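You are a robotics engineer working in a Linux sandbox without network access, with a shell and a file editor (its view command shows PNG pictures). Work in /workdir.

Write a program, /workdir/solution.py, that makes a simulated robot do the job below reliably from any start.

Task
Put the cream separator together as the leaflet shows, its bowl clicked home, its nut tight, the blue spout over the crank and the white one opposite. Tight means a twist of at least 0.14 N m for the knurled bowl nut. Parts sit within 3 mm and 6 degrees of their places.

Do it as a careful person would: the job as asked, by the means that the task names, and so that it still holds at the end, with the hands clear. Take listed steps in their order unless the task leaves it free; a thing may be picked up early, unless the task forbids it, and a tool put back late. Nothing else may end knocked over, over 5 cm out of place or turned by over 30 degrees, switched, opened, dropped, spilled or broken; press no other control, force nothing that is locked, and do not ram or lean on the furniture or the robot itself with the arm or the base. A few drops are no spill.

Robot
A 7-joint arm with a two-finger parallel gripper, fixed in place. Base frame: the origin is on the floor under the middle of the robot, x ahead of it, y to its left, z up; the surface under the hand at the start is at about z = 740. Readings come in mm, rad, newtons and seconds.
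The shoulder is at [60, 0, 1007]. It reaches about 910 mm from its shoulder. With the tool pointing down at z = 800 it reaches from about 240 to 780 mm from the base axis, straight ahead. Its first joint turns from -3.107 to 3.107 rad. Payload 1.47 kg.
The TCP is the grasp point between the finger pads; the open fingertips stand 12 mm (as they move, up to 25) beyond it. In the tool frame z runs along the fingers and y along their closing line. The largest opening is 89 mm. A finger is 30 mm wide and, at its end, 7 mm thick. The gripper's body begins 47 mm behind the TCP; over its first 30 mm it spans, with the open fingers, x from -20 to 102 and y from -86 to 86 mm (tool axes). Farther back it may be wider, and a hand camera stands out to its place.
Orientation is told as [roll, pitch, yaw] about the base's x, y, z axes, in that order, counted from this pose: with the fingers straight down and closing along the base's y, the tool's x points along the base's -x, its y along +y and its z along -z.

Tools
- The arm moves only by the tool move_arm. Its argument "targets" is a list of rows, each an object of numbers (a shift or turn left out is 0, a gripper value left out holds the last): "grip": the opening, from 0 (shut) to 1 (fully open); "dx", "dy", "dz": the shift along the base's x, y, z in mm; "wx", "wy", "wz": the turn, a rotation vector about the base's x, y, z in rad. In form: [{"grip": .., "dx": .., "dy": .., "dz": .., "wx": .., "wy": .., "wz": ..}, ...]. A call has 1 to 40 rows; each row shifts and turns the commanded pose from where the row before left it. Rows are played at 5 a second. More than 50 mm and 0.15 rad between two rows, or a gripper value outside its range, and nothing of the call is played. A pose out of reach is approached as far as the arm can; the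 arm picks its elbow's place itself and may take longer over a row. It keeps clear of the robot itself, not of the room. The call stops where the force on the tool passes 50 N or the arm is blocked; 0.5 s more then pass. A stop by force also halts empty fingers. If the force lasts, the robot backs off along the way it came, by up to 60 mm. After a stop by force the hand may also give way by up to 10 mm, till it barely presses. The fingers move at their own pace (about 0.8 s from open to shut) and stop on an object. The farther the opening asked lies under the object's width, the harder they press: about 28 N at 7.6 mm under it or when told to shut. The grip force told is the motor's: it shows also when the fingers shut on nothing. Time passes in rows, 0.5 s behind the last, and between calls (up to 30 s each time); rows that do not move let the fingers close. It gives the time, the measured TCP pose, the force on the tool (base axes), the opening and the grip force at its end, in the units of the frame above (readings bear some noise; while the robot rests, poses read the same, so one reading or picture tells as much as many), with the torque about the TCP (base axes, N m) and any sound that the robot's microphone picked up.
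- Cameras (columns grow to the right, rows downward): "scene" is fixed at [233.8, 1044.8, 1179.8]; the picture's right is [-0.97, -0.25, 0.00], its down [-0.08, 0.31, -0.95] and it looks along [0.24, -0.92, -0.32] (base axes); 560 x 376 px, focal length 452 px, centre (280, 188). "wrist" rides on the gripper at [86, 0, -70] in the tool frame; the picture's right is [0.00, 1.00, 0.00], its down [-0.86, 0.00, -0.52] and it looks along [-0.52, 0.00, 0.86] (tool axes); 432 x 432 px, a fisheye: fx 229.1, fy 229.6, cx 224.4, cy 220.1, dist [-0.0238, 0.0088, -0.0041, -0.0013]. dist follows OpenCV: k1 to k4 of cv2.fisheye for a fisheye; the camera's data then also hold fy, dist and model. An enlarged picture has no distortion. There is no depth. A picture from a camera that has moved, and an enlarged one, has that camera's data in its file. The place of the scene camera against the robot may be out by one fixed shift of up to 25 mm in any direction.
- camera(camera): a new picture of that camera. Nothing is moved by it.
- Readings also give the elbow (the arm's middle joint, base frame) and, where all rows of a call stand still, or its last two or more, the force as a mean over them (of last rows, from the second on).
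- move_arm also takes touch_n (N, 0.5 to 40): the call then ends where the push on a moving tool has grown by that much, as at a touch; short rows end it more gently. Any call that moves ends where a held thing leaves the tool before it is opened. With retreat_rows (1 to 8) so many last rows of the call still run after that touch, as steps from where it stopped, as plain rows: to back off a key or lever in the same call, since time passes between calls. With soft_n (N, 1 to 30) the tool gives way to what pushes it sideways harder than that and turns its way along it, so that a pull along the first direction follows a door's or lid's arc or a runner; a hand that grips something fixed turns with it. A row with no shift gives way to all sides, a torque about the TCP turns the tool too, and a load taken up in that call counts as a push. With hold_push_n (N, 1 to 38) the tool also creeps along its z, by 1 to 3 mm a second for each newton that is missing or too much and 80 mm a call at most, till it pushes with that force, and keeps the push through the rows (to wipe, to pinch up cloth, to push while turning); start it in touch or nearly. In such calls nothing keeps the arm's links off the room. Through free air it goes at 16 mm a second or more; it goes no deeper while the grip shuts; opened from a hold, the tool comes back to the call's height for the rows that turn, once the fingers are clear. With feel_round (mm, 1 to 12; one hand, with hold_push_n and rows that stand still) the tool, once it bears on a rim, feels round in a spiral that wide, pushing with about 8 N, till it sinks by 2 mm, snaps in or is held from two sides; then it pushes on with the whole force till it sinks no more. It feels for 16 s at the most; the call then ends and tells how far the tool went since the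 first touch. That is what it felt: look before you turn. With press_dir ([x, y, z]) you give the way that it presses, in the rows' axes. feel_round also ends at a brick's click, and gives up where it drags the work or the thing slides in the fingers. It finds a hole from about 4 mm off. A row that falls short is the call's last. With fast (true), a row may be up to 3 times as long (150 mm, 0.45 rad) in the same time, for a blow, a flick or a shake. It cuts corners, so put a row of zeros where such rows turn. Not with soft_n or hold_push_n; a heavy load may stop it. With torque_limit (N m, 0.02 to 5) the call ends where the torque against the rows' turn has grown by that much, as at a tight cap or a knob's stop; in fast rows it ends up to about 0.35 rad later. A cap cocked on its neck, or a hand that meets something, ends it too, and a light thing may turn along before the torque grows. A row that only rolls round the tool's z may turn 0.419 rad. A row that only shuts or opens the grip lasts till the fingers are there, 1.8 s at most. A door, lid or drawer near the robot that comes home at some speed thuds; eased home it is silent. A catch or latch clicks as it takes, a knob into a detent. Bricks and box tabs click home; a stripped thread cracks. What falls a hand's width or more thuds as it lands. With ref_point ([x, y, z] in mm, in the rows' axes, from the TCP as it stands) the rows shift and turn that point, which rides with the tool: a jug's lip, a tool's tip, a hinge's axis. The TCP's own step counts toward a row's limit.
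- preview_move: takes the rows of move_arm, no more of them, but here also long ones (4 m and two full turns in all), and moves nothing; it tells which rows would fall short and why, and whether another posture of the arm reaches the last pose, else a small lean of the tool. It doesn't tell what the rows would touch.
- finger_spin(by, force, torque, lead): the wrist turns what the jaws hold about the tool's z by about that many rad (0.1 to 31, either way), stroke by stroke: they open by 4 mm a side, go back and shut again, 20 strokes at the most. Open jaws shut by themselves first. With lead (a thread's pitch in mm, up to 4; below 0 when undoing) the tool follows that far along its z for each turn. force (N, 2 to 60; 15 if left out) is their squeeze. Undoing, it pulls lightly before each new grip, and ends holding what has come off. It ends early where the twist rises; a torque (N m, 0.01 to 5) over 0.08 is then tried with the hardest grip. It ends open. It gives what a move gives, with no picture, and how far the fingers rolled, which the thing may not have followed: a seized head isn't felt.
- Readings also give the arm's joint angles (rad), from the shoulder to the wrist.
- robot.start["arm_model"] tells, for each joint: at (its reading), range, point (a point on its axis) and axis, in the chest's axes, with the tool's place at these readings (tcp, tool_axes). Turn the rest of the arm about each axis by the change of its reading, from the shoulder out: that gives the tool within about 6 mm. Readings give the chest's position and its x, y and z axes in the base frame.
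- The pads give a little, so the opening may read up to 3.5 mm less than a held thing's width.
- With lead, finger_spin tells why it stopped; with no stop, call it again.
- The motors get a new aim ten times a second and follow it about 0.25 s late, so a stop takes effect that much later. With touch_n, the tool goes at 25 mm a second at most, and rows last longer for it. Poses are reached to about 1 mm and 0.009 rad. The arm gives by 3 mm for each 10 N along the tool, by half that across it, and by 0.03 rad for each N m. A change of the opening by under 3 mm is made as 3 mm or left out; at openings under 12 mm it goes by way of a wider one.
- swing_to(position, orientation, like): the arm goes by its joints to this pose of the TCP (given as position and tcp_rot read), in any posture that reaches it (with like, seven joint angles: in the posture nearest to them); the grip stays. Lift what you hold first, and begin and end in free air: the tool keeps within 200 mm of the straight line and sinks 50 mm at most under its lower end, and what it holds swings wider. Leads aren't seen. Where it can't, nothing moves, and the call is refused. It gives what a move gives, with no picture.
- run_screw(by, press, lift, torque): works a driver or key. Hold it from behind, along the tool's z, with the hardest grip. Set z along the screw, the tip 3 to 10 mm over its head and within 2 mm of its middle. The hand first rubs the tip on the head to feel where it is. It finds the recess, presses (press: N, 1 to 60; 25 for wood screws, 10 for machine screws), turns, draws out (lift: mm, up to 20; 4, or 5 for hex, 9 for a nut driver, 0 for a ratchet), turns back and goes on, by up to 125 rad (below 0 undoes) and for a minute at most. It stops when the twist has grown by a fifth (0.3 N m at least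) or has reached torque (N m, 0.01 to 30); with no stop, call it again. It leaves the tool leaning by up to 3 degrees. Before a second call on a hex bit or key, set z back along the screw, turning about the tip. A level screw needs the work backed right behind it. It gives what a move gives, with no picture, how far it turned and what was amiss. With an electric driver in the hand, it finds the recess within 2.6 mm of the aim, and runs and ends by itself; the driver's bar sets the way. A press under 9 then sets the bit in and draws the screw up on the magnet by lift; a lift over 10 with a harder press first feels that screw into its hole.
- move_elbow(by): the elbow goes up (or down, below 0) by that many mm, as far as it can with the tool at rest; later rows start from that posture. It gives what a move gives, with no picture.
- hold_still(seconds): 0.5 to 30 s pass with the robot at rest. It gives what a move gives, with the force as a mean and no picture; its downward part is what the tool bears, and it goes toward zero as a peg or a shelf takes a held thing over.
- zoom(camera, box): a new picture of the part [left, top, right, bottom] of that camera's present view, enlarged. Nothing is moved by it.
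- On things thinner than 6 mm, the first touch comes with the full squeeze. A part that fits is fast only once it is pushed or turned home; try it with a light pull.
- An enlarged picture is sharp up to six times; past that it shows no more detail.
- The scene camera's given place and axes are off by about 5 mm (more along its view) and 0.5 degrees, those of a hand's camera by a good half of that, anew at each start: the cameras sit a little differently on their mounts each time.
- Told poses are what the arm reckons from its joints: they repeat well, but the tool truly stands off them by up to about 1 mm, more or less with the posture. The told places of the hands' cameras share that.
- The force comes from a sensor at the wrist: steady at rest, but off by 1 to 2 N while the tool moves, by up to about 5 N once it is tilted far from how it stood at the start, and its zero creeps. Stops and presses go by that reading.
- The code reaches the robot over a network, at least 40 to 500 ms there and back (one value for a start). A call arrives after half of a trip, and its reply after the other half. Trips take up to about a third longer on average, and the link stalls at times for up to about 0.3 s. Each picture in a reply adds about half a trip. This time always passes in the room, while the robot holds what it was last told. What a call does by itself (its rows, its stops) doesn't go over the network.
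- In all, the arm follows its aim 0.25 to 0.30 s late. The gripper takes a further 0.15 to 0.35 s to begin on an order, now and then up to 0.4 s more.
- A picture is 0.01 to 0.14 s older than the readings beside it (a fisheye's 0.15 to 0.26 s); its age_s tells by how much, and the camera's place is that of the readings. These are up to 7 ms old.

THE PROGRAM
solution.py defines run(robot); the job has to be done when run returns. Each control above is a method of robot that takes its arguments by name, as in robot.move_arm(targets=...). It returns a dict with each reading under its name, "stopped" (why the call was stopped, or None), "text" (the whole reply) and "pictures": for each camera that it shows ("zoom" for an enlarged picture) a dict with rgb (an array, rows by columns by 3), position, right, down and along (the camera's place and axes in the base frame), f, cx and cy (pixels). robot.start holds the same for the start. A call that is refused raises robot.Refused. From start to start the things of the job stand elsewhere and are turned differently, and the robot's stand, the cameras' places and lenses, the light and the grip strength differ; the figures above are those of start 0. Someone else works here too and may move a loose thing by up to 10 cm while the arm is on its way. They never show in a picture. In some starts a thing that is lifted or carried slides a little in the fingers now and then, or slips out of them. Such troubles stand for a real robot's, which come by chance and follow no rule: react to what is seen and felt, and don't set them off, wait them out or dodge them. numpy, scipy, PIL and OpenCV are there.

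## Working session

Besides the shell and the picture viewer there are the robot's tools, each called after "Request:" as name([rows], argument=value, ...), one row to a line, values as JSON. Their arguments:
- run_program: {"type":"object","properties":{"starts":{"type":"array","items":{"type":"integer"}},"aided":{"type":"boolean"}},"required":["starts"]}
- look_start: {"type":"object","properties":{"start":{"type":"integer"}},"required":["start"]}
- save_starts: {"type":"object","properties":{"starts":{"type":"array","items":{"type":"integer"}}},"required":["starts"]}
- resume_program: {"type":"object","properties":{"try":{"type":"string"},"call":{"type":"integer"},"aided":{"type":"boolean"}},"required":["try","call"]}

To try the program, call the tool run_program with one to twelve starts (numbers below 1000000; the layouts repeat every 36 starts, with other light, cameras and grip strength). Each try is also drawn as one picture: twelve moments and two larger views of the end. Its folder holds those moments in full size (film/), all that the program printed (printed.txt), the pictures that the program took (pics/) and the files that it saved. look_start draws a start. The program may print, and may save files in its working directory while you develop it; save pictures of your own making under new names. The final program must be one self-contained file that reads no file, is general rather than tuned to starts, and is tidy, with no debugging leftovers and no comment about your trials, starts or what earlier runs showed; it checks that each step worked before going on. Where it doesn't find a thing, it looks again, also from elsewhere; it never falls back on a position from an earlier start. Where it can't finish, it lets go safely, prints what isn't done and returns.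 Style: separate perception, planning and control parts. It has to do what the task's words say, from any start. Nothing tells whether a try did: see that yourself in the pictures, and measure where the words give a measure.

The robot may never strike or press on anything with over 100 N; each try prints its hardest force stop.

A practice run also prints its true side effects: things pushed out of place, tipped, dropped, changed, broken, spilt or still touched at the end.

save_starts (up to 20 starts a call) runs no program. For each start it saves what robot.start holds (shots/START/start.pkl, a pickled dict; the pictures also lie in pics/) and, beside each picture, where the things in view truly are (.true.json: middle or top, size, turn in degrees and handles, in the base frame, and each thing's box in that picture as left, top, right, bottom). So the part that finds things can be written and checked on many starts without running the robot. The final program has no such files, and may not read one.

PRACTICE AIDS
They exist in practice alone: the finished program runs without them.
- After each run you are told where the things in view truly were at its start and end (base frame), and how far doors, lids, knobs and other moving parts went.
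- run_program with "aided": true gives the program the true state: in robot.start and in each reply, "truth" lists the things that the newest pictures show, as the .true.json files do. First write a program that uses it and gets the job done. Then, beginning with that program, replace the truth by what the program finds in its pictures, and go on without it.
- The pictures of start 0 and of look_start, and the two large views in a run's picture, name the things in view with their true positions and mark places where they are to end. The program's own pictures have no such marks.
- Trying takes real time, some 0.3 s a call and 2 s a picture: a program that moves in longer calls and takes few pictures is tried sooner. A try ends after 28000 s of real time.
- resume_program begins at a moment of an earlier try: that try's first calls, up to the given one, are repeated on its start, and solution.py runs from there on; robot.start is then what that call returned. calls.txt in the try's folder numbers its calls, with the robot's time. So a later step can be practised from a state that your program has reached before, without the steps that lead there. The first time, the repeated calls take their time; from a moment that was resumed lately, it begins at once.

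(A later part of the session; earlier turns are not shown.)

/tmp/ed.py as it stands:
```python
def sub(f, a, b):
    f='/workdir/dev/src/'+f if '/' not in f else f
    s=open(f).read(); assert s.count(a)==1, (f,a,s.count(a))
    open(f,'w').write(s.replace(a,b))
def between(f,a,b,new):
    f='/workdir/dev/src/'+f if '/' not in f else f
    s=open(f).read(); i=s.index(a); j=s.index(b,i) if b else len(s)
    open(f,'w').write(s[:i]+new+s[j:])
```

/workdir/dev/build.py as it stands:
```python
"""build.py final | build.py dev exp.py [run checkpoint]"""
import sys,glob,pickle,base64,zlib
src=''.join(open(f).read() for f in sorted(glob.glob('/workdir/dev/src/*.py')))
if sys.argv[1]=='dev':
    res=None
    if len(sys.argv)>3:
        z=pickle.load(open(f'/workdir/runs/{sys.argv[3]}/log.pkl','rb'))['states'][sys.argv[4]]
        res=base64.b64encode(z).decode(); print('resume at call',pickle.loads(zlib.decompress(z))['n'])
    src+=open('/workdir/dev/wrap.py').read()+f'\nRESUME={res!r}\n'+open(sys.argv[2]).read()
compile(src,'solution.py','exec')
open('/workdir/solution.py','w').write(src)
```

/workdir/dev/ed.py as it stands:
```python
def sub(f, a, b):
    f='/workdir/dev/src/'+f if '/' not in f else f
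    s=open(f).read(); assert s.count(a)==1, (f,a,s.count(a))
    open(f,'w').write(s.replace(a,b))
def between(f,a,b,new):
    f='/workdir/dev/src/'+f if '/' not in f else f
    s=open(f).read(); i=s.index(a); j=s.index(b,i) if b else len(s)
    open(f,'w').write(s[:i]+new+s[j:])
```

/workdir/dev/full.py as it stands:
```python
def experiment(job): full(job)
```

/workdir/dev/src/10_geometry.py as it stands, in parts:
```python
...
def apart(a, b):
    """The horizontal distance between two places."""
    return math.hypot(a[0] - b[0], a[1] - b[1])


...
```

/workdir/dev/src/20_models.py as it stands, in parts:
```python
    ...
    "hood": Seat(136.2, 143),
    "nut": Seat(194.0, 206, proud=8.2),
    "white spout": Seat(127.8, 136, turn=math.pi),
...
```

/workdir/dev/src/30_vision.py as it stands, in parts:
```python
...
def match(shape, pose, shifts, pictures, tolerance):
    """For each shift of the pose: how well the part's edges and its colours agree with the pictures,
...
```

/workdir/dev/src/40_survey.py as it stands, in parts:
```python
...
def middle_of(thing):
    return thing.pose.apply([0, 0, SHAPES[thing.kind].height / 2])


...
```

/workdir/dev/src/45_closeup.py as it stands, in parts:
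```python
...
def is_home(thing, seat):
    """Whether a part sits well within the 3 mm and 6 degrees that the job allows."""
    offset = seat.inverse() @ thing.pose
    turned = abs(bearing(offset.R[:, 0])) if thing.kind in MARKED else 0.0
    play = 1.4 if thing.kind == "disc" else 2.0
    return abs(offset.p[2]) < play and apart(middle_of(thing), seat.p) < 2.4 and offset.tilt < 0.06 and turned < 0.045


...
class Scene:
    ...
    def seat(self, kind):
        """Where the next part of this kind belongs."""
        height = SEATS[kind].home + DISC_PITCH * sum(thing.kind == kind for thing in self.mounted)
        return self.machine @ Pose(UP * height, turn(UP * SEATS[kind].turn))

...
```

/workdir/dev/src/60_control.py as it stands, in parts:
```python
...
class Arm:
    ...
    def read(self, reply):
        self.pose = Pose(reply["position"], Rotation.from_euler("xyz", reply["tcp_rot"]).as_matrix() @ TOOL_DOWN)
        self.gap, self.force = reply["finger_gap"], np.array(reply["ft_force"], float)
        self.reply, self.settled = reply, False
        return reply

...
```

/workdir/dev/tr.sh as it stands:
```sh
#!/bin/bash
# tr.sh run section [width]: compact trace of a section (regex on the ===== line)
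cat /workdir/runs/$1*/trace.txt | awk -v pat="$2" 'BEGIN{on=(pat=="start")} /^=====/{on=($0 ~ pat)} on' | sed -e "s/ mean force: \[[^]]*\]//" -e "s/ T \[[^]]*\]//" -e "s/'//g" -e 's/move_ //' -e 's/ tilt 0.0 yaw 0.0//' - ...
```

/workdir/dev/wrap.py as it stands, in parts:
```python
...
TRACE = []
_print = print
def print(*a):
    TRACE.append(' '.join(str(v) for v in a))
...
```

```bash
cd /workdir; cat > /tmp/c.py <<'EOF'
import glob,re,numpy as np,collections
D=collections.defaultdict(list)
for f in glob.glob('/workdir/runs/05[2-6]*/trace.txt')+glob.glob('/workdir/runs/04[01]*/trace.txt'):
    for l in open(f):
        m=re.match(r'ON (.*?) \[(.*?)\] tilt (\S+) yaw (\S+) share (\S+)',l)
        if m:
            p=[float(v) for v in m[2].split()]; D[m[1]].append([np.hypot(p[0],p[1]),p[2],float(m[3]),float(m[4]),float(m[5])])
for k,v in D.items():
    v=np.array(v); print('%-12s n%3d xy max %.1f  z %.1f..%.1f (sd %.2f) tilt p90 %.1f max %.1f share min %.2f'%(k,len(v),v[:,0].max(),v[:,1].min(),v[:,1].max(),v[:,1].std(),np.percentile(v[:,2],90),v[:,2].max(),v[:,4].min()))
print(np.array(D['ring']).round(1).tolist())
EOF
python3 /tmp/c.py; grep -h "OFF" runs/05[2-6]*/trace.txt runs/04[01]*/trace.txt | cut -c1-100
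```

```text
float        n 18 xy max 1.1  z -0.4..0.2 (sd 0.19) tilt p90 0.2 max 0.3 share min 0.79
tank         n 18 xy max 1.4  z -0.5..0.6 (sd 0.28) tilt p90 0.2 max 0.3 share min 0.79
plug         n 18 xy max 4.4  z -1.4..1.3 (sd 0.80) tilt p90 1.8 max 2.5 share min 0.72
base         n 38 xy max 1.0  z -0.5..1.3 (sd 0.50) tilt p90 0.1 max 0.2 share min 0.78
ring         n 20 xy max 1.6  z -0.3..1.5 (sd 0.44) tilt p90 0.7 max 2.5 share min 0.75
carrier      n 19 xy max 0.8  z -0.7..0.6 (sd 0.30) tilt p90 0.2 max 0.2 share min 0.78
disc         n126 xy max 1.4  z -0.5..0.9 (sd 0.30) tilt p90 0.5 max 1.0 share min 0.66
top disc     n 18 xy max 0.9  z -0.8..0.2 (sd 0.25) tilt p90 0.2 max 0.2 share min 0.83
hood         n 18 xy max 1.1  z -0.4..0.7 (sd 0.29) tilt p90 0.3 max 0.3 share min 0.87
nut          n 36 xy max 0.9  z -1.9..0.8 (sd 0.68) tilt p90 1.3 max 2.6 share min 0.59
white spout  n 18 xy max 2.3  z -0.3..1.0 (sd 0.29) tilt p90 0.5 max 0.6 share min 0.73
blue spout   n 18 xy max 1.0  z -0.9..0.2 (sd 0.27) tilt p90 0.2 max 0.5 share min 0.68
chamber      n 18 xy max 1.2  z -0.5..0.4 (sd 0.22) tilt p90 0.1 max 0.2 share min 0.81
[[1.1, 0.2, 0.1, 0.0, 0.8], [0.3, 0.2, 0.6, -0.0, 0.8], [1.6, 1.5, 2.5, -0.0, 0.8], [0.6, -0.2, 0.5, 0.0, 0.8], [0.8, 0.4, 0.1, -0.0, 0.8], [0.8, 0.7, 0.7, -0.0, 0.8], [0.7, 0.1, 0.3, -0.0, 0.8], [0.8, 0.3, 0.3, 0.0, 0.8], [0.8, 0.3, 0.4, -0.0, 0.8], [0.7, 0.8, 0.4, -0.0, 0.8], [0.6, 0.2, 0.3, -0.0, 0.8], [0.7, 1.3, 0.2, -0.0, 0.8], [0.8, 0.2, 0.2, -0.0, 0.8], [0.7, 0.3, 0.2, -0.0, 0.8], [0.3, 0.6, 0.8, -0.0, 0.8], [1.3, -0.1, 0.3, -0.0, 0.8], [0.5, 0.0, 0.3, 0.0, 0.8], [0.6, 0.1, 0.3, -0.0, 0.8], [0.6, -0.3, 0.6, -0.0, 0.9], [0.7, -0.0, 0.5, 0.0, 0.8]]
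! OFF nut [ 0.34 -0.4  -2.01] tilt 0.3 yaw -0.0 share 0.58
! OFF white spout [ 1.21  1.3  -0.07] tilt 0.1 yaw 3.0 share 0.84
! OFF blue spout [ 0.04 -0.1   0.04] tilt 0.0 yaw -5.0 share 0.83
! OFF blue spout [ 0.24  0.13 -0.46] tilt 0.6 yaw -1.0 share 0.00
! OFF plug [-3.92  0.99  1.45] tilt 1.4 yaw 0.0 share 0.85
! OFF plug [-3.75 -0.19 -2.34] tilt 3.0 yaw -0.0 share 0.91
! OFF white spout [-0.38  0.65 -0.18] tilt 0.1 yaw 3.0 share 0.82
! OFF white spout [-0.07  0.71  0.7 ] tilt 0.2 yaw 3.0 share 0.88
! OFF white spout [1.06 0.01 0.66] tilt 0.7 yaw 5.0 share 0.83
! OFF ring [-0.37  0.27  2.47] tilt 3.6 yaw 0.0 share 0.84
! OFF ring [-1.13  0.32  2.42] tilt 3.7 yaw 0.0 share 0.74
! OFF plug [-4.85 -0.06 -2.74] tilt 3.7 yaw -0.0 share 0.91
! OFF carrier [-6.8  -6.56 10.44] tilt 0.5 yaw -0.0 share 0.64
! OFF carrier [4.19 6.26 2.16] tilt 12.6 yaw 0.0 share 0.30
! OFF plug [0.4  0.72 4.26] tilt 1.4 yaw 0.0 share 0.81
! OFF plug [0.12 0.86 3.83] tilt 0.7 yaw 0.0 share 0.86
! OFF plug [0.12 0.15 4.51] tilt 1.2 yaw 0.0 share 0.82
! OFF plug [ 0.13 -0.34  3.83] tilt 1.5 yaw 0.0 share 0.79
! OFF float [-5.17 -1.06  0.28] tilt 0.1 yaw -0.0 share 0.94
! OFF float [-4.98 -1.06 -0.13] tilt 0.1 yaw 0.0 share 0.87
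! OFF plug [-0.47  1.28  3.64] tilt 0.7 yaw 0.0 share 0.84
```

```bash
cd /workdir; for f in runs/05[2-6]*/trace.txt runs/04[01]*/trace.txt; do grep -E "(ON|OFF) nut" $f | sed -e 's/.*\[\(.*\)\].*share/\1/' | awk '{printf "%s(%s) ",$3,$4}'; grep -q "ON nut" $f && echo $f; done; grep -h "finge" runs/056*/trace.txt | cut -c1-330 | tail -4
```

```text
-1.09(0.63) 0.43(0.63) runs/052_start10/trace.txt
-0.83(0.59) 0.16(0.61) runs/052_start11/trace.txt
-2.01(0.58) -0.92(0.69) -0.09(0.60) runs/052_start2/trace.txt
-0.97(0.61) -1.12(0.62) runs/052_start3/trace.txt
-0.23(0.62) 0.54(0.62) runs/052_start9/trace.txt
-0.58(0.62) 0.8(0.63) runs/056_start0/trace.txt
-1.62(0.66) -1.68(0.64) runs/056_start12/trace.txt
-0.85(0.64) 0.27(0.61) runs/056_start13/trace.txt
-0.51(0.63) 0.32(0.59) runs/056_start14/trace.txt
-1.04(0.63) -0.49(0.62) runs/056_start15/trace.txt
-1.45(0.65) -0.05(0.63) runs/056_start16/trace.txt
-0.65(0.61) 0.2(0.63) runs/040_start4/trace.txt
-1.94(0.64) -0.6(0.64) runs/040_start6/trace.txt
-0.94(0.62) 0.05(0.63) runs/041_start1/trace.txt
-1.09(0.65) 0.22(0.64) runs/041_start5/trace.txt
-1.21(0.63) -1.13(0.61) runs/041_start7/trace.txt
-0.29(0.63) -0.07(0.59) runs/041_start8/trace.txt
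-1.03(0.61) -0.06(0.64) runs/041_start9/trace.txt
 #429 finge {'by': 25, 'force': 15, 'torque': 0.25, 'lead': 1.25} t793 [628.8, -51.0, 964.9] F [0.6, 0.6, -0.5] T [-0.09, 0.09, 0.0] gap 47.2 0.1 mean force: [0.4, 0.81, -0.51] | fingers rolled: 3.822 | strokes: 4 | stopped: the twist at the wrist rose to the torque asked for
 #437 finge {'by': 25, 'force': 15, 'torque': 0.25, 'lead': 1.25} t691 [580.5, 49.5, 966.6] F [0.5, 0.4, -0.2] T [-0.07, 0.07, 0.01] gap 47.9 0.0 mean force: [0.55, 0.52, -0.12] | fingers rolled: 18.5 | strokes: 7
 #438 finge {'by': 25, 'force': 15, 'torque': 0.25, 'lead': 1.25} t753 [580.6, 50.0, 963.5] F [0.4, 0.5, -0.4] T [-0.09, 0.06, 0.0] gap 47.9 0.0 mean force: [0.43, 0.51, -0.28] | fingers rolled: 15.708 | strokes: 6
 #439 finge {'by': 25, 'force': 15, 'torque': 0.25, 'lead': 1.25} t790 [580.5, 49.8, 962.5] F [0.7, 0.5, -0.2] T [-0.08, 0.09, 0.01] gap 48.3 0.0 mean force: [0.59, 0.54, -0.1] | fingers rolled: 4.311 | strokes: 4 | stopped: the twist at the wrist rose to the torque asked for
```

```bash
cd /workdir; cat > /tmp/p.py <<'EOF'
exec(open('/workdir/dev/ed.py').read())
sub('45_closeup.py','''    play = 1.4 if thing.kind == "disc" else 2.0
    return abs(offset.p[2]) < play and apart(middle_of(thing), seat.p) < 2.4 and offset.tilt < 0.06 and turned < 0.045
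''','''    play, tilt = (1.4, 0.035) if thing.kind in ("disc", "ring") else (2.0, 0.06)
    return abs(offset.p[2]) < play and apart(middle_of(thing), seat.p) < 2.4 and offset.tilt < tilt and turned < 0.045
''')
sub('20_models.py','proud=8.2','proud=7.4')
EOF
python3 /tmp/p.py; dev/tr.sh 056_start12 ' tank' 170 | head -22; for f in runs/05[2-6]*/trace.txt; do echo $f $(grep -E "GRASP tank" $f) $(grep -E "(HELD|SLID) tank" $f | head -1| cut -c1-150); done
```

```text
===== 17 tank
GRASP tank Grasp heading -0.85 (out -0.60) tip 0.60 side -1
 #521 swing {} t966 [536.4, -396.7, 1045.7] F [0.1, 0.8, -0.4] gap 24.4 0.2 
 #522 {d: [0.0, 0.0, 0.0], g: 17.0} t968 [536.8, -396.2, 1045.7] F [0.3, 0.4, -0.2] gap 17.2 0.1
 #523 {d: [172.4, -143.3, -117.9]} t970 [708.7, -539.9, 931.7] F [-0.3, 0.8, 0.4] gap 17.2 0.1 
 #524 {d: [0.0, 0.0, -16.8]} t971 [708.5, -539.6, 911.4] F [0.0, 0.0, -0.1] gap 17.2 0.0 
p140 SEE tank [ 784.49 -491.03  740.  ] moved [0.49 0.97 0.  ] share 0.84
 #526 {d: [5.0, 4.9, -42.6]} t973 [714.3, -534.5, 868.5] F [0.2, 0.7, 0.4] gap 17.2 0.1 
 #527 {touch_n: 4, d: [4.4, 3.9, -41.6]} t975 [718.2, -531.1, 827.3] F [-0.1, 0.4, -0.5] gap 17.2 0.1 
p141 SEE tank [ 784.35 -491.24  740.  ] moved [-0.14 -0.21  0.  ] share 0.82
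 #529 {d: [0.0, 0.0, 0.0], g: 0.0} t978 [718.2, -530.9, 827.2] F [0.2, 0.5, -0.3] gap 6.8 28.4
 #530 {touch_n: 15, d: [0.0, 0.0, 25.0]} t980 [718.4, -531.2, 852.7] F [0.1, 0.5, -2.7] gap 6.8 27.4 
 #531 {d: [0.0, 0.0, 35.0]} t981 [717.2, -530.2, 883.1] F [0.0, 0.3, -4.6] gap 6.8 27.6 
p142 ! SLID tank d [-4.75 -2.27 -6.68] w [ 2.12  0.52 -0.19] share 0.86 world [ 780.72 -484.67  802.42] tilt 1.8 yaw 1.4
 #533 {d: [0.0, 0.0, 26.6]} t984 [717.7, -530.9, 910.4] F [0.1, 0.2, -4.0] gap 6.8 27.8 
 #534 {d: [-175.8, 141.7, 186.0]} t986 [542.0, -389.3, 1100.0] F [0.1, 0.3, -3.2] gap 6.8 28.0 
 #535 swing {} t988 [570.5, -126.5, 1100.9] F [-0.1, 0.4, -2.5] gap 6.8 27.4 
 #536 {d: [0.0, 0.0, -20.0]} t990 [570.1, -125.7, 1080.9] F [-0.2, 0.5, -2.6] gap 6.8 28.4 
 #537 {touch_n: 3, d: [0.0, 0.0, -8.1]} t991 [570.5, -126.1, 1072.3] F [-0.2, -0.1, -2.5] gap 6.8 28.1 
p143 HELD tank d [-0.46 -0.27  0.42] w [ 0.1  -0.17  0.09] share 0.91 world [581.28 -50.69 985.35] tilt 0.3 yaw 46.2
 #539 {d: [-0.8, 0.3, 1.0]} t993 [569.6, -125.2, 1073.9] F [-0.3, 0.4, -2.6] gap 6.8 28.2 
p144 HELD tank d [-0.07 -0.1   0.11] w [ 0.02 -0.04  0.02] share 0.91 world [579.91 -50.91 986.27] tilt 0.1 yaw 46.2
runs/052_start0/trace.txt
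runs/052_start10/trace.txt GRASP tank heading -0.89 (out -0.64) tip 0.60 side -1 ! SLID tank d [-6.78 -1.8 -6.59] w [ 2.16 0.15 -0.11] share 0.93 world [ 756.31 -518.25 802.91] tilt 1.9 yaw 1.4
runs/052_start11/trace.txt GRASP tank heading -1.41 (out -0.66) tip 0.00 side -1 HELD tank d [-0.29 0.3 -0.48] w [ 0.45 -0.11 0.01] share 0.84 world [ 677.95 -476.16 800.26] tilt 0.6 yaw 0.1
runs/052_start2/trace.txt GRASP tank heading -1.08 (out -0.58) tip 0.00 side -1 HELD tank d [-0.26 0.61 -0.52] w [ 0.36 0.01 -0. ] share 0.80 world [ 689.93 -408.65 799.95] tilt 0.2 yaw 0.0
runs/052_start3/trace.txt
runs/052_start9/trace.txt GRASP tank heading -1.03 (out -0.53) tip 0.00 side -1 HELD tank d [-0.01 0.35 -0.87] w [ 0.35 -0.03 0. ] share 0.84 world [ 689.4 -371.36 799.66] tilt 0.4 yaw 0.1
runs/053_start3/trace.txt GRASP tank Grasp heading -1.44 (out -0.69) tip 0.00 side -1 HELD tank d [-0.48 0.84 -0.79] w [ 0.48 0.12 -0.02] share 0.77 world [ 648.82 -490.49 799.05] tilt 0.4 yaw -0.0
runs/054_start0/trace.txt
runs/055_start0/trace.txt
runs/056_start0/trace.txt GRASP tank Grasp heading -1.60 (out -0.60) tip 0.00 side -1 HELD tank d [-0.55 -0.04 -0.89] w [ 0.59 -0.1 0.01] share 0.84 world [ 715.57 -443.86 799.28] tilt 0.6 yaw 0.1
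runs/056_start12/trace.txt GRASP tank Grasp heading -0.85 (out -0.60) tip 0.60 side -1 ! SLID tank d [-4.75 -2.27 -6.68] w [ 2.12 0.52 -0.19] share 0.86 world [ 780.72 -484.67 802.42] tilt 1.8 yaw 1.4
runs/056_start13/trace.txt GRASP tank Grasp heading -1.51 (out -0.76) tip 0.00 side -1 HELD tank d [-0.51 0.73 -0.61] w [ 0.24 0.04 -0.01] share 0.82 world [ 623.56 -534.38 801.01] tilt 0.5 yaw -0.0
runs/056_start14/trace.txt GRASP tank Grasp heading -1.03 (out -0.53) tip 0.00 side -1 HELD tank d [ 0.32 0.58 -0.44] w [ 0.26 0.03 -0. ] share 0.77 world [ 698.48 -375.88 801.86] tilt 0.8 yaw 0.1
runs/056_start15/trace.txt GRASP tank Grasp heading -1.33 (out -0.58) tip 0.45 side -1 ! SLID tank d [-4.44 -0.66 -3.44] w [ 1.85 -0.33 -0.17] share 0.94 world [ 787.6 -467.6 800.15] tilt 1.8 yaw 1.0
runs/056_start16/trace.txt GRASP tank Grasp heading -1.34 (out -0.59) tip 0.00 side -1 HELD tank d [-0.66 0.05 -0.09] w [ 0.23 -0.14 0.02] share 0.77 world [ 709.23 -435.04 800.02] tilt 0.5 yaw 0.1
```

```bash
cd /workdir; python3 dev/build.py dev dev/full.py
```

```text
(no output)
```

Request:
run_program(starts=[17,18,19,37,38,39,40,41,42,43])

```text
start 17: the program ran to its end; ended at 1176 s after 582 calls; force stops 0; side effects: none; picture: runs/058_start17/film.png
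truly, at the start (base frame, mm): bowl ring middle [388.0, 207.0, 753.0], turned -87.0 degrees; disc carrier middle [724.0, 367.0, 762.0], turned 63.0 degrees; separator disc middle [553.0, 395.0, 771.0], turned -90.0 degrees; separator disc middle [553.0, 325.0, 771.0], turned -90.0 degrees; separator disc middle [553.0, 255.0, 771.0], turned -90.0 degrees; separator disc middle [553.0, 185.0, 771.0], turned -90.0 degrees; separator disc middle [637.0, 395.0, 771.0], turned -90.0 degrees; separator disc middle [637.0, 325.0, 771.0], turned -90.0 degrees; separator disc middle [637.0, 255.0, 771.0], turned -90.0 degrees; top disc middle [637.0, 185.0, 777.0], turned -90.0 degrees; bowl hood middle [439.0, 515.0, 768.0], turned 101.0 degrees; skim milk spout middle [476.0, -223.0, 764.0], turned 168.0 degrees; cream spout middle [481.0, -475.0, 756.0], turned 61.0 degrees; float chamber middle [665.0, -205.0, 763.0], turned 99.0 degrees; milk float middle [746.0, 133.0, 750.0], turned -160.0 degrees; milk tank middle [707.0, -522.0, 784.0], turned -9.0 degrees
truly, at the end (base frame, mm): skim milk spout middle [579.0, -15.0, 892.0], turned -89.0 degrees; cream spout middle [580.0, -84.0, 922.0], turned -91.0 degrees; float chamber middle [580.0, -50.0, 955.0], turned 111.0 degrees; milk tank middle [580.0, -51.0, 1015.0], turned 82.0 degrees; tap plug middle [580.0, -51.0, 1035.0], turned -15.0 degrees
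! OFF plug [-4.36  0.31  1.06] tilt 2.1 yaw -0.0 share 0.92
! done

start 18: the program ran to its end; ended at 1112 s after 572 calls; force stops 0; side effects: none; picture: runs/058_start18/film.png
truly, at the start (base frame, mm): bowl ring middle [338.0, 170.0, 753.0], turned -71.0 degrees; disc carrier middle [314.0, -143.0, 762.0], turned -128.0 degrees; separator disc middle [456.0, 399.0, 771.0], turned -92.0 degrees; separator disc middle [454.0, 329.0, 771.0], turned -92.0 degrees; separator disc middle [452.0, 259.0, 771.0], turned -92.0 degrees; separator disc middle [450.0, 189.0, 771.0], turned -92.0 degrees; separator disc middle [540.0, 396.0, 771.0], turned -92.0 degrees; separator disc middle [538.0, 326.0, 771.0], turned -92.0 degrees; separator disc middle [536.0, 256.0, 771.0], turned -92.0 degrees; top disc middle [534.0, 186.0, 777.0], turned -92.0 degrees; bowl hood middle [437.0, 501.0, 768.0], turned 81.0 degrees; skim milk spout middle [354.0, -266.0, 764.0], turned -171.0 degrees; cream spout middle [374.0, -473.0, 756.0], turned -121.0 degrees; float chamber middle [533.0, -240.0, 763.0], turned 12.0 degrees; milk float middle [681.0, 60.0, 750.0], turned -118.0 degrees; milk tank middle [573.0, -454.0, 784.0], turned -89.0 degrees
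truly, at the end (base frame, mm): skim milk spout middle [480.0, -14.0, 892.0], turned -91.0 degrees; cream spout middle [480.0, -85.0, 922.0], turned -91.0 degrees; float chamber middle [480.0, -50.0, 955.0], turned 32.0 degrees; milk tank middle [480.0, -50.0, 1015.0], turned -54.0 degrees; tap plug middle [480.0, -50.0, 1035.0], turned -112.0 degrees; separator crank middle [480.0, -142.0, 774.0], turned to 0.0 degrees (shut 0.0, open 360.0)
truly, parts that move: separator crank turns from 0 (shut) to 360 (open) degrees: 0 at the start, 0 to 0 on the way, 0 at the end
! done

start 19: the program ran to its end; ended at 232 s after 143 calls; force stops 0; side effects: none; picture: runs/058_start19/film.png
truly, at the start (base frame, mm): bowl ring middle [432.0, 254.0, 753.0], turned -55.0 degrees; disc carrier middle [718.0, 230.0, 762.0], turned 158.0 degrees; separator disc middle [553.0, 445.0, 771.0], turned -90.0 degrees; separator disc middle [553.0, 375.0, 771.0], turned -90.0 degrees; separator disc middle [553.0, 305.0, 771.0], turned -90.0 degrees; separator disc middle [553.0, 235.0, 771.0], turned -90.0 degrees; separator disc middle [637.0, 445.0, 771.0], turned -90.0 degrees; separator disc middle [637.0, 375.0, 771.0], turned -90.0 degrees; separator disc middle [637.0, 305.0, 771.0], turned -90.0 degrees; top disc middle [637.0, 235.0, 777.0], turned -90.0 degrees; bowl hood middle [441.0, 433.0, 768.0], turned 47.0 degrees; skim milk spout middle [477.0, -219.0, 764.0], turned -79.0 degrees; cream spout middle [470.0, -432.0, 756.0], turned -19.0 degrees; float chamber middle [709.0, -117.0, 763.0], turned -121.0 degrees; milk float middle [728.0, 44.0, 750.0], turned -45.0 degrees; milk tank middle [693.0, -378.0, 784.0], turned 178.0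 degrees
truly, at the end (base frame, mm): bowl ring middle [580.0, -1.0, 874.0], turned -89.0 degrees; disc carrier middle [793.0, 328.0, 762.0], turned 158.0 degrees; separator disc middle [553.0, 445.0, 771.0], turned -90.0 degrees; separator disc middle [553.0, 375.0, 771.0], turned -90.0 degrees; separator disc middle [553.0, 305.0, 771.0], turned -90.0 degrees; separator disc middle [553.0, 235.0, 771.0], turned -90.0 degrees; separator disc middle [637.0, 445.0, 771.0], turned -90.0 degrees; separator disc middle [637.0, 375.0, 771.0], turned -90.0 degrees; separator disc middle [637.0, 305.0, 771.0], turned -90.0 degrees; top disc middle [637.0, 235.0, 777.0], turned -90.0 degrees; bowl hood middle [441.0, 433.0, 768.0], turned 47.0 degrees; skim milk spout middle [477.0, -219.0, 764.0], turned -79.0 degrees; cream spout middle [470.0, -432.0, 756.0], turned -19.0 degrees; float chamber middle [709.0, -117.0, 763.0], turned -121.0 degrees; milk float middle [728.0, 44.0, 750.0], turned -45.0 degrees; milk tank middle [693.0, -378.0, 784.0], turned 178.0 degrees
! SLID ring d [-0.04 -1.24 -1.07] w [ 3.32 -0.36  0.14] share 0.93 world [423.62 266.45 811.4 ] tilt 13.5 yaw 0.8
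! LOST carrier [ 590.    12.7 1025.2] ['set_on', 'lower_onto', 'bring_over', 'travel', 'check_hold'] call 132
! OFF carrier [-3.22 -2.52  8.89] tilt 2.5 yaw -0.1 share 0.31
! OFF carrier [-1.45  2.97 10.77] tilt 5.5 yaw 0.1 share 0.33
! FAILED carrier <run_path>.Trouble: the hand cannot get at the carrier call 143

start 37: the program ran to its end; ended at 1063 s after 621 calls; force stops 0; side effects: none; picture: runs/058_start37/film.png
truly, at the start (base frame, mm): bowl ring middle [406.0, 219.0, 753.0], turned -81.0 degrees; disc carrier middle [453.0, 99.0, 770.0], turned -27.0 degrees; separator disc middle [501.0, 384.0, 771.0], turned -89.0 degrees; separator disc middle [502.0, 314.0, 771.0], turned -89.0 degrees; separator disc middle [502.0, 244.0, 771.0], turned -89.0 degrees; separator disc middle [503.0, 174.0, 771.0], turned -89.0 degrees; separator disc middle [585.0, 385.0, 771.0], turned -89.0 degrees; separator disc middle [586.0, 315.0, 771.0], turned -89.0 degrees; separator disc middle [586.0, 245.0, 771.0], turned -89.0 degrees; top disc middle [587.0, 175.0, 777.0], turned -89.0 degrees; bowl hood middle [395.0, 425.0, 768.0], turned -11.0 degrees; skim milk spout middle [339.0, -234.0, 764.0], turned 63.0 degrees; cream spout middle [409.0, -509.0, 756.0], turned -19.0 degrees; float chamber middle [533.0, -286.0, 763.0], turned 42.0 degrees; milk float middle [771.0, 209.0, 750.0], turned 112.0 degrees; milk tank middle [627.0, -521.0, 784.0], turned 164.0 degrees
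truly, at the end (base frame, mm): skim milk spout middle [530.0, -15.0, 892.0], turned -92.0 degrees; cream spout middle [530.0, -85.0, 922.0], turned -90.0 degrees; float chamber middle [530.0, -50.0, 955.0], turned 67.0 degrees; milk tank middle [530.0, -50.0, 1015.0], turned -116.0 degrees; tap plug middle [530.0, -50.0, 1035.0], turned -107.0 degrees
! OFF white spout [-0.16 -1.52 -0.2 ] tilt 0.3 yaw 3.0 share 0.81
! OFF white spout [ 0.18 -1.57  0.39] tilt 0.2 yaw 3.0 share 0.88
! done

start 38: the program ran to its end; ended at 1045 s after 599 calls; force stops 0; side effects: none; picture: runs/058_start38/film.png
truly, at the start (base frame, mm): bowl ring middle [431.0, 266.0, 753.0], turned -93.0 degrees; disc carrier middle [492.0, 16.0, 768.0], turned -153.0 degrees; separator disc middle [613.0, 433.0, 771.0], turned -99.0 degrees; separator disc middle [602.0, 363.0, 771.0], turned -99.0 degrees; separator disc middle [592.0, 294.0, 771.0], turned -99.0 degrees; separator disc middle [581.0, 225.0, 771.0], turned -99.0 degrees; separator disc middle [696.0, 420.0, 771.0], turned -99.0 degrees; separator disc middle [685.0, 351.0, 771.0], turned -99.0 degrees; separator disc middle [675.0, 281.0, 771.0], turned -99.0 degrees; top disc middle [664.0, 212.0, 777.0], turned -99.0 degrees; bowl hood middle [408.0, 376.0, 768.0], turned 5.0 degrees; skim milk spout middle [455.0, -177.0, 764.0], turned 26.0 degrees; cream spout middle [475.0, -456.0, 756.0], turned -74.0 degrees; float chamber middle [661.0, -197.0, 763.0], turned -172.0 degrees; milk float middle [715.0, 37.0, 750.0], turned 169.0 degrees; milk tank middle [690.0, -409.0, 784.0], turned 152.0 degrees
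truly, at the end (base frame, mm): skim milk spout middle [582.0, 34.0, 892.0], turned -90.0 degrees; cream spout middle [581.0, -34.0, 922.0], turned -89.0 degrees; float chamber middle [580.0, 0.0, 955.0], turned -154.0 degrees; milk tank middle [580.0, 0.0, 1015.0], turned -147.0 degrees; tap plug middle [581.0, 0.0, 1035.0], turned -20.0 degrees; separator crank middle [580.0, -92.0, 774.0], turned to 0.0 degrees (shut 0.0, open 360.0)
truly, parts that move: separator crank turns from 0 (shut) to 360 (open) degrees: 0 at the start, 0 to 0 on the way, 0 at the end
! LOST hood [407.15 375.21 740.  ] ['set_on', 'pick_up', 'reach_round', 'see'] call 367
! OFF plug [-4.57  0.19 -2.38] tilt 3.3 yaw -0.0 share 0.92
! done

start 39: the program ran to its end; ended at 729 s after 431 calls; force stops 0; side effects: sep nut is still touched; picture: runs/058_start39/film.png
truly, at the start (base frame, mm): bowl ring middle [497.0, 127.0, 753.0], turned -79.0 degrees; disc carrier middle [766.0, 314.0, 762.0], turned 119.0 degrees; separator disc middle [603.0, 345.0, 771.0], turned -90.0 degrees; separator disc middle [603.0, 275.0, 771.0], turned -90.0 degrees; separator disc middle [603.0, 205.0, 771.0], turned -90.0 degrees; separator disc middle [603.0, 135.0, 771.0], turned -90.0 degrees; separator disc middle [687.0, 345.0, 771.0], turned -90.0 degrees; separator disc middle [687.0, 275.0, 771.0], turned -90.0 degrees; separator disc middle [687.0, 205.0, 771.0], turned -90.0 degrees; top disc middle [687.0, 135.0, 777.0], turned -90.0 degrees; bowl hood middle [457.0, 337.0, 768.0], turned 180.0 degrees; skim milk spout middle [494.0, -168.0, 764.0], turned -79.0 degrees; cream spout middle [459.0, -516.0, 756.0], turned -96.0 degrees; float chamber middle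 [750.0, -261.0, 763.0], turned 3.0 degrees; milk float middle [797.0, -10.0, 750.0], turned -3.0 degrees; milk tank middle [650.0, -490.0, 784.0], turned -163.0 degrees
truly, at the end (base frame, mm): bowl ring middle [630.0, -101.0, 874.0], turned -97.0 degrees; bowl hood middle [630.0, -101.0, 904.0], turned 130.0 degrees; skim milk spout middle [494.0, -168.0, 764.0], turned -79.0 degrees; cream spout middle [459.0, -516.0, 756.0], turned -96.0 degrees; float chamber middle [750.0, -261.0, 763.0], turned 3.0 degrees; milk float middle [797.0, -10.0, 750.0], turned -3.0 degrees; milk tank middle [650.0, -490.0, 784.0], turned -163.0 degrees; tap plug middle [687.0, 65.0, 804.0], turned -90.0 degrees; bowl bottom middle [630.0, -100.0, 904.0], turned 93.0 degrees; knurled bowl nut middle [630.0, -100.0, 945.0], turned 54.0 degrees; separator crank middle [630.0, -192.0, 774.0], turned to 0.0 degrees (shut 0.0, open 360.0); ring holder middle [496.0, 131.0, 747.0], turned -79.0 degrees; leaflet middle [955.0, -176.0, 873.0], turned -91.0 degrees; disc holder middle [645.0, 205.0, 760.0], turned -90.0 degrees
truly, parts that move: separator crank turns from 0 (shut) to 360 (open) degrees: 0 at the start, 0 to 0 on the way, 0 at the end
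! LOST base [478.01   0.67 740.  ] ['set_on', 'pick_up', 'reach_round'] call 44
! SLID ring d [-0.4  -1.73 -0.96] w [ 4.78  0.56 -0.22] share 0.96 world [493.92 141.33 811.52] tilt 11.9 yaw -0.1
! FAILED nut Refused: the controller broke the call off; the robot may have moved call 431

start 40: the program ran to its end; ended at 984 s after 577 calls; force stops 0; side effects: none; picture: runs/058_start40/film.png
truly, at the start (base frame, mm): bowl ring middle [430.0, 210.0, 753.0], turned -90.0 degrees; disc carrier middle [764.0, 251.0, 762.0], turned -52.0 degrees; separator disc middle [540.0, 371.0, 771.0], turned -88.0 degrees; separator disc middle [542.0, 302.0, 771.0], turned -88.0 degrees; separator disc middle [545.0, 232.0, 771.0], turned -88.0 degrees; separator disc middle [547.0, 162.0, 771.0], turned -88.0 degrees; separator disc middle [624.0, 374.0, 771.0], turned -88.0 degrees; separator disc middle [626.0, 304.0, 771.0], turned -88.0 degrees; separator disc middle [629.0, 234.0, 771.0], turned -88.0 degrees; top disc middle [631.0, 164.0, 777.0], turned -88.0 degrees; bowl hood middle [423.0, 313.0, 768.0], turned -35.0 degrees; skim milk spout middle [448.0, -72.0, 764.0], turned 113.0 degrees; cream spout middle [613.0, -309.0, 756.0], turned -9.0 degrees; float chamber middle [699.0, -44.0, 763.0], turned -53.0 degrees; milk float middle [765.0, 126.0, 750.0], turned -88.0 degrees; milk tank middle [752.0, -518.0, 784.0], turned -89.0 degrees
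truly, at the end (base frame, mm): skim milk spout middle [579.0, -16.0, 892.0], turned -89.0 degrees; cream spout middle [581.0, -85.0, 922.0], turned -90.0 degrees; float chamber middle [580.0, -50.0, 955.0], turned -12.0 degrees; milk tank middle [580.0, -51.0, 1015.0], turned -22.0 degrees; tap plug middle [580.0, -51.0, 1035.0], turned -26.0 degrees
! SLID carrier d [-1.51 -0.07  3.4 ] w [ 0.02 -1.28  0.01] share 0.90 world [578.9  -49.52 956.95] tilt 1.5 yaw -24.7
! SLID tank d [-3.34 -2.45 -4.67] w [ 1.48 -0.27  0.28] share 0.93 world [ 751.53 -511.84  804.27] tilt 1.5 yaw 0.5
! SLID tank d [1.32 0.12 2.6 ] w [-0.09  1.11 -0.18] share 0.96 world [582.7  -50.19 984.69] tilt 1.2 yaw 61.6
! SLID plug d [-0.74 -2.55 -0.85] w [ 2.04 -0.63 -0.31] share 0.91 world [631.86  97.42 811.69] tilt 2.5 yaw 0.0
! OFF plug [-3.11  0.08 -2.7 ] tilt 3.2 yaw 0.0 share 0.92
! done

start 41: the program ran to its end; ended at 1299 s after 596 calls; force stops 0; side effects: none; picture: runs/058_start41/film.png
truly, at the start (base frame, mm): bowl ring middle [430.0, 257.0, 753.0], turned -121.0 degrees; disc carrier middle [587.0, 194.0, 768.0], turned -30.0 degrees; separator disc middle [561.0, 535.0, 771.0], turned -89.0 degrees; separator disc middle [562.0, 465.0, 771.0], turned -89.0 degrees; separator disc middle [563.0, 395.0, 771.0], turned -89.0 degrees; separator disc middle [565.0, 325.0, 771.0], turned -89.0 degrees; separator disc middle [645.0, 536.0, 771.0], turned -89.0 degrees; separator disc middle [646.0, 466.0, 771.0], turned -89.0 degrees; separator disc middle [647.0, 396.0, 771.0], turned -89.0 degrees; top disc middle [649.0, 327.0, 777.0], turned -89.0 degrees; bowl hood middle [403.0, 453.0, 768.0], turned 71.0 degrees; skim milk spout middle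 [437.0, -147.0, 764.0], turned -137.0 degrees; cream spout middle [381.0, -366.0, 756.0], turned -3.0 degrees; float chamber middle [676.0, 4.0, 763.0], turned -166.0 degrees; milk float middle [851.0, 299.0, 750.0], turned 30.0 degrees; milk tank middle [659.0, -427.0, 784.0], turned 91.0 degrees
truly, at the end (base frame, mm): skim milk spout middle [529.0, 85.0, 892.0], turned -91.0 degrees; cream spout middle [530.0, 15.0, 922.0], turned -90.0 degrees; float chamber middle [531.0, 50.0, 955.0], turned -118.0 degrees; milk tank middle [531.0, 50.0, 1015.0], turned 103.0 degrees; tap plug middle [530.0, 50.0, 1035.0], turned -106.0 degrees; separator crank middle [530.0, -42.0, 774.0], turned to 0.0 degrees (shut 0.0, open 360.0)
truly, parts that move: separator crank turns from 0 (shut) to 360 (open) degrees: 0 at the start, 0 to 0 on the way, 0 at the end
! SLID ring d [-0.9  -3.17 -1.23] w [ 3.    1.57 -0.65] share 0.94 world [418.45 264.69 811.55] tilt 13.8 yaw 1.7
! done

start 42: the program ran to its end; ended at 1100 s after 581 calls; force stops 0; side effects: none; picture: runs/058_start42/film.png
truly, at the start (base frame, mm): bowl ring middle [423.0, 259.0, 753.0], turned -91.0 degrees; disc carrier middle [502.0, 47.0, 770.0], turned -159.0 degrees; separator disc middle [533.0, 379.0, 771.0], turned -91.0 degrees; separator disc middle [533.0, 309.0, 771.0], turned -91.0 degrees; separator disc middle [532.0, 239.0, 771.0], turned -91.0 degrees; separator disc middle [531.0, 169.0, 771.0], turned -91.0 degrees; separator disc middle [617.0, 378.0, 771.0], turned -91.0 degrees; separator disc middle [617.0, 308.0, 771.0], turned -91.0 degrees; separator disc middle [616.0, 238.0, 771.0], turned -91.0 degrees; top disc middle [615.0, 168.0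, 777.0], turned -91.0 degrees; bowl hood middle [493.0, 507.0, 768.0], turned -51.0 degrees; skim milk spout middle [463.0, -224.0, 764.0], turned 172.0 degrees; cream spout middle [434.0, -417.0, 756.0], turned 51.0 degrees; float chamber middle [683.0, -262.0, 763.0], turned 167.0 degrees; milk float middle [718.0, -52.0, 750.0], turned 142.0 degrees; milk tank middle [662.0, -496.0, 784.0], turned 133.0 degrees
truly, at the end (base frame, mm): skim milk spout middle [581.0, -16.0, 892.0], turned -90.0 degrees; cream spout middle [581.0, -84.0, 922.0], turned -88.0 degrees; float chamber middle [580.0, -51.0, 955.0], turned -177.0 degrees; milk tank middle [580.0, -51.0, 1015.0], turned -150.0 degrees; tap plug middle [580.0, -51.0, 1035.0], turned -44.0 degrees
! LOST white spout [ 428.09 -219.35  740.  ] ['set_on', 'pick_up', 'reach_round', 'see'] call 421
! done

start 43: the program ran to its end; ended at 1061 s after 593 calls; force stops 0; side effects: none; picture: runs/058_start43/film.png
truly, at the start (base frame, mm): bowl ring middle [368.0, 366.0, 753.0], turned -63.0 degrees; disc carrier middle [671.0, 393.0, 762.0], turned 111.0 degrees; separator disc middle [503.0, 545.0, 771.0], turned -90.0 degrees; separator disc middle [503.0, 475.0, 771.0], turned -90.0 degrees; separator disc middle [503.0, 405.0, 771.0], turned -90.0 degrees; separator disc middle [503.0, 335.0, 771.0], turned -90.0 degrees; separator disc middle [587.0, 545.0, 771.0], turned -90.0 degrees; separator disc middle [587.0, 475.0, 771.0], turned -90.0 degrees; separator disc middle [587.0, 405.0, 771.0], turned -90.0 degrees; top disc middle [587.0, 335.0, 777.0], turned -90.0 degrees; bowl hood middle [410.0, 525.0, 768.0], turned 3.0 degrees; skim milk spout middle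 [425.0, 80.0, 764.0], turned 138.0 degrees; cream spout middle [490.0, -412.0, 756.0], turned 174.0 degrees; float chamber middle [487.0, -176.0, 763.0], turned 167.0 degrees; milk float middle [689.0, 244.0, 750.0], turned -168.0 degrees; milk tank middle [791.0, -336.0, 784.0], turned 54.0 degrees
truly, at the end (base frame, mm): skim milk spout middle [531.0, 134.0, 892.0], turned -91.0 degrees; cream spout middle [530.0, 66.0, 922.0], turned -90.0 degrees; float chamber middle [529.0, 100.0, 955.0], turned -158.0 degrees; milk tank middle [529.0, 100.0, 1015.0], turned 148.0 degrees; tap plug middle [529.0, 100.0, 1035.0], turned -59.0 degrees; separator crank middle [530.0, 8.0, 774.0], turned to 0.0 degrees (shut 0.0, open 360.0)
truly, parts that move: separator crank turns from 0 (shut) to 360 (open) degrees: 0 at the start, 0 to 0 on the way, 0 at the end
! OFF plug [-3.44  1.52 -2.43] tilt 3.3 yaw 0.0 share 0.91
! done
```

```bash
cd /workdir; dev/tr.sh 058_start39 ' nut' 250 | tail -32; tail -5 runs/058_start39/calls.txt | cut -c1-400; dev/tr.sh 058_start19 ' carrier' 220 | tail -42
```

```text
 #429 {d: [0.0, 0.0, -43.0]} t664 [630.6, -100.8, 993.2] F [-0.1, -0.1, 0.7] gap 44.8 0.1 
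 #430 {touch_n: 4, d: [0.0, 0.0, -23.0]} t666 [630.8, -100.9, 969.8] F [0.0, -0.3, 0.5] gap 44.8 0.1 
Traceback (most recent call last):
  File "solution.py", line 2126, in run
    experiment(job)
    ~~~~~~~~~~^^^^^
  File "solution.py", line 2134, in experiment
    def experiment(job): full(job)
                         ~~~~^^^^^
  File "solution.py", line 2075, in full
    TAG[0] = kind; print(=====, k, kind); job.mount(kind); checkpoint(job, str(k))
                                            ~~~~~~~~~^^^^^^
  File "solution.py", line 1828, in mount
    fastened = fasten(thing)
  File "solution.py", line 1954, in tighten_nut
    tight = any(self.arm.spin(25, NUT_TORQUE) for _ in range(4))
  File "solution.py", line 1954, in <genexpr>
    tight = any(self.arm.spin(25, NUT_TORQUE) for _ in range(4))
                ~~~~~~~~~~~~~^^^^^^^^^^^^^^^^
  File "solution.py", line 1475, in spin
    reply = self.read(self.robot.finger_spin(by=by, force=15, torque=torque, lead=math.copysign(THREAD_PITCH, by)))
                      ~~~~~~~~~~~~~~~~~~~~~~^^^^^^^^^^^^^^^^^^^^^^^^^^^^^^^^^^^^^^^^^^^^^^^^^^^^^^^^^^^^^^^^^^^^^^
  File "solution.py", line 2015, in call
    r = f(**kw)
Refused: the controller broke the call off; the robot may have moved

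! FAILED nut Refused: the controller broke the call off; the robot may have moved call 431
426 659.5 s zoom
427 661.6 s swing_to
428 662.9 s move_arm
429 664.0 s move_arm
430 665.7 s move_arm
p38 HELD carrier d [ 0.18  0.35 -0.67] w [-0.24 -0.05  0.  ] share 0.91 world [717.81 228.83 797.44] tilt 0.3 yaw 0.0
 #130 {d: [0.0, 0.0, 90.5]} t212 [718.1, 229.2, 931.7] F [-0.7, 0.3, 0.0] gap 24.8 28.4 
 #131 {d: [-72.8, -25.4, 90.5]} t213 [645.5, 203.9, 1024.0] F [-0.4, -0.2, 0.3] gap 24.8 28.9 
 #132 swing {} t215 [590.0, 12.7, 1025.2] F [-0.1, -1.1, 0.2] gap 0.0 19.2 heard: thud, thud | stopped: the held thing left the tool; the commanded pose is now the measured one
! LOST carrier [ 590.    12.7 1025.2] [set_on, lower_onto, bring_over, travel, check_hold] call 132
 #133 {d: [0.0, 0.0, 50.0]} t216 [590.0, 15.2, 1074.6] F [-0.5, -0.3, 0.2] gap 0.0 19.3 
p39 ! OFF carrier [-3.22 -2.52  8.89] tilt 2.5 yaw -0.1 share 0.31
 #135 swing {} t220 [580.5, -0.8, 1021.3] F [-0.6, 0.0, 0.1] gap 0.0 19.6 
 #136 {d: [0.0, 0.0, 0.0], g: 88.8} t222 [580.5, -0.8, 1021.4] F [-0.3, -0.1, 0.1] gap 88.8 0.0
p40  #138 swing {} t225 [580.1, -0.5, 1021.3] F [-0.7, -0.1, 0.3] gap 88.8 0.0 
p41 ! OFF carrier [-1.45  2.97 10.77] tilt 5.5 yaw 0.1 share 0.33
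 #140 swing {} t230 [488.9, -33.3, 1060.5] F [-0.6, 0.2, 0.2] gap 88.8 0.1 
p42  #142 swing {} t231 [486.6, 53.4, 1059.9] F [-0.5, 0.1, -0.1] gap 88.8 0.1 
p43 SURVEY {carrier: 1, plug: 1} -> plug [655 191  14] t18 0.45; carrier [ 446 -252   24] t105 0.37
GRASP carrier None
Traceback (most recent call last):
  File "solution.py", line 2126, in run
    experiment(job)
    ~~~~~~~~~~^^^^^
  File "solution.py", line 2134, in experiment
    def experiment(job): full(job)
                         ~~~~^^^^^
  File "solution.py", line 2075, in full
    TAG[0] = kind; print(=====, k, kind); job.mount(kind); checkpoint(job, str(k))
                                            ~~~~~~~~~^^^^^^
  File "solution.py", line 1825, in mount
    self.set_on(thing, rest)
    ~~~~~~~~~~~^^^^^^^^^^^^^
  File "solution.py", line 1860, in set_on
    hand.pick_up(thing)
    ~~~~~~~~~~~~^^^^^^^
  File "solution.py", line 1668, in pick_up
    believed, (thing, _) = thing, self.hover_over(thing, grasps_for(self.model, thing), usable)
                                  ~~~~~~~~~~~~~~~^^^^^^^^^^^^^^^^^^^^^^^^^^^^^^^^^^^^^^^^^^^^^^
  File "solution.py", line 1626, in hover_over
    self.go_over(thing, grasps, self.scene.obstacles(but=thing), usable)
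    ~~~~~~~~~~~~^^^^^^^^^^^^^^^^^^^^^^^^^^^^^^^^^^^^^^^^^^^^^^^^^^^^^^^^
  File "solution.py", line 1621, in go_over
    raise Trouble(f"the hand cannot get at the {thing.kind}")
<run_path>.Trouble: the hand cannot get at the carrier

! FAILED carrier <run_path>.Trouble: the hand cannot get at the carrier call 143
```

```bash
cd /workdir; cat > /tmp/e.py <<'EOF'
def experiment(job):
    r=job.arm.robot
    for k in range(5):
        try:
            o=r.finger_spin(by=25, force=15, torque=0.25, lead=1.25)
            if o['stopped']: break
        except r.Refused as e:
            print('REFUSED',e); r.hold_still(seconds=0.5)
    _print('\n'.join(l[:400] for l in TRACE))
EOF
python3 dev/build.py dev /tmp/e.py 058_start39 11; for f in runs/05[2-8]*/trace.txt; do grep -m1 -E "SURVEY.*plug" $f | tr ';' '\n' | awk '{s=$NF; k=$1; if ($0 ~ /->/) next; if (s<0.3) printf "%s %s, ",k,s}'; echo $f; done
```

```text
resume at call 400
carrier 0.29, plug 0.27, runs/052_start0/trace.txt
plug 0.29, runs/052_start10/trace.txt
plug 0.19, runs/052_start11/trace.txt
plug 0.28, runs/052_start2/trace.txt
carrier 0.29, plug 0.22, runs/052_start3/trace.txt
plug 0.23, runs/052_start9/trace.txt
runs/053_start3/trace.txt
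runs/054_start0/trace.txt
runs/055_start0/trace.txt
carrier 0.28, plug 0.26, runs/056_start0/trace.txt
runs/056_start12/trace.txt
plug 0.25, carrier 0.23, runs/056_start13/trace.txt
plug 0.28, runs/056_start14/trace.txt
plug 0.25, runs/056_start15/trace.txt
plug 0.28, runs/056_start16/trace.txt
runs/057_start16/trace.txt
carrier 0.29, plug 0.27, runs/058_start17/trace.txt
runs/058_start18/trace.txt
plug 0.23, carrier 0.21, runs/058_start19/trace.txt
plug 0.28, runs/058_start37/trace.txt
runs/058_start38/trace.txt
plug 0.16, runs/058_start39/trace.txt
carrier 0.28, plug 0.24, runs/058_start40/trace.txt
carrier 0.28, plug 0.27, runs/058_start41/trace.txt
carrier 0.26, runs/058_start42/trace.txt
carrier 0.27, plug 0.23, runs/058_start43/trace.txt
```

Request:
resume_program(try="058_start39", call=430)

```text
start 39: the program ran to its end; ended at 830 s after 5 calls; force stops 0; side effects: none; picture: runs/059_start39/film.png
truly, at the start (base frame, mm): bowl ring middle [497.0, 127.0, 753.0], turned -79.0 degrees; disc carrier middle [766.0, 314.0, 762.0], turned 119.0 degrees; separator disc middle [603.0, 345.0, 771.0], turned -90.0 degrees; separator disc middle [603.0, 275.0, 771.0], turned -90.0 degrees; separator disc middle [603.0, 205.0, 771.0], turned -90.0 degrees; separator disc middle [603.0, 135.0, 771.0], turned -90.0 degrees; separator disc middle [687.0, 345.0, 771.0], turned -90.0 degrees; separator disc middle [687.0, 275.0, 771.0], turned -90.0 degrees; separator disc middle [687.0, 205.0, 771.0], turned -90.0 degrees; top disc middle [687.0, 135.0, 777.0], turned -90.0 degrees; bowl hood middle [457.0, 337.0, 768.0], turned 180.0 degrees; skim milk spout middle [494.0, -168.0, 764.0], turned -79.0 degrees; cream spout middle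 [459.0, -516.0, 756.0], turned -96.0 degrees; float chamber middle [750.0, -261.0, 763.0], turned 3.0 degrees; milk float middle [797.0, -10.0, 750.0], turned -3.0 degrees; milk tank middle [650.0, -490.0, 784.0], turned -163.0 degrees
truly, at the end (base frame, mm): bowl ring middle [630.0, -101.0, 874.0], turned -97.0 degrees; bowl hood middle [630.0, -101.0, 904.0], turned 130.0 degrees; skim milk spout middle [494.0, -168.0, 764.0], turned -79.0 degrees; cream spout middle [459.0, -516.0, 756.0], turned -96.0 degrees; float chamber middle [750.0, -261.0, 763.0], turned 3.0 degrees; milk float middle [797.0, -10.0, 750.0], turned -3.0 degrees; milk tank middle [650.0, -490.0, 784.0], turned -163.0 degrees; tap plug middle [687.0, 65.0, 804.0], turned -90.0 degrees; bowl bottom middle [630.0, -100.0, 904.0], turned 93.0 degrees; knurled bowl nut middle [630.0, -100.0, 941.0], turned -143.0 degrees; separator crank middle [630.0, -192.0, 774.0], turned to 0.0 degrees (shut 0.0, open 360.0); ring holder middle [496.0, 131.0, 747.0], turned -79.0 degrees; leaflet middle [955.0, -176.0, 873.0], turned -91.0 degrees; disc holder middle [645.0, 205.0, 760.0], turned -90.0 degrees
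truly, parts that move: separator crank turns from 0 (shut) to 360 (open) degrees: 0 at the start, 0 to 0 on the way, 0 at the end
REFUSED the controller broke the call off; the robot may have moved
 #402 hold_ {'seconds': 0.5} t731 [629.4, -100.5, 966.9] F [0.0, -0.2, 0.4] T [0.03, 0.06, -0.04] gap 31.5 27.8 mean force: [0.07, 0.02, 0.4]
REFUSED the controller broke the call off; the robot may have moved
 #404 hold_ {'seconds': 0.5} t782 [629.3, -100.3, 963.4] F [0.0, -0.2, 0.3] T [0.03, 0.05, -0.05] gap 31.2 27.6 mean force: [-0.11, -0.24, 0.34]
 #405 finge {'by': 25, 'force': 15, 'torque': 0.25, 'lead': 1.25} t830 [629.3, -100.1, 962.1] F [0.2, -0.3, 0.4] T [0.02, 0.06, -0.02] gap 47.1 0.1 mean force: [0.11, -0.44, 0.41] | fingers rolled: 7.662 | strokes: 5 | stopped: the twist at the wrist rose to the torque asked for
```

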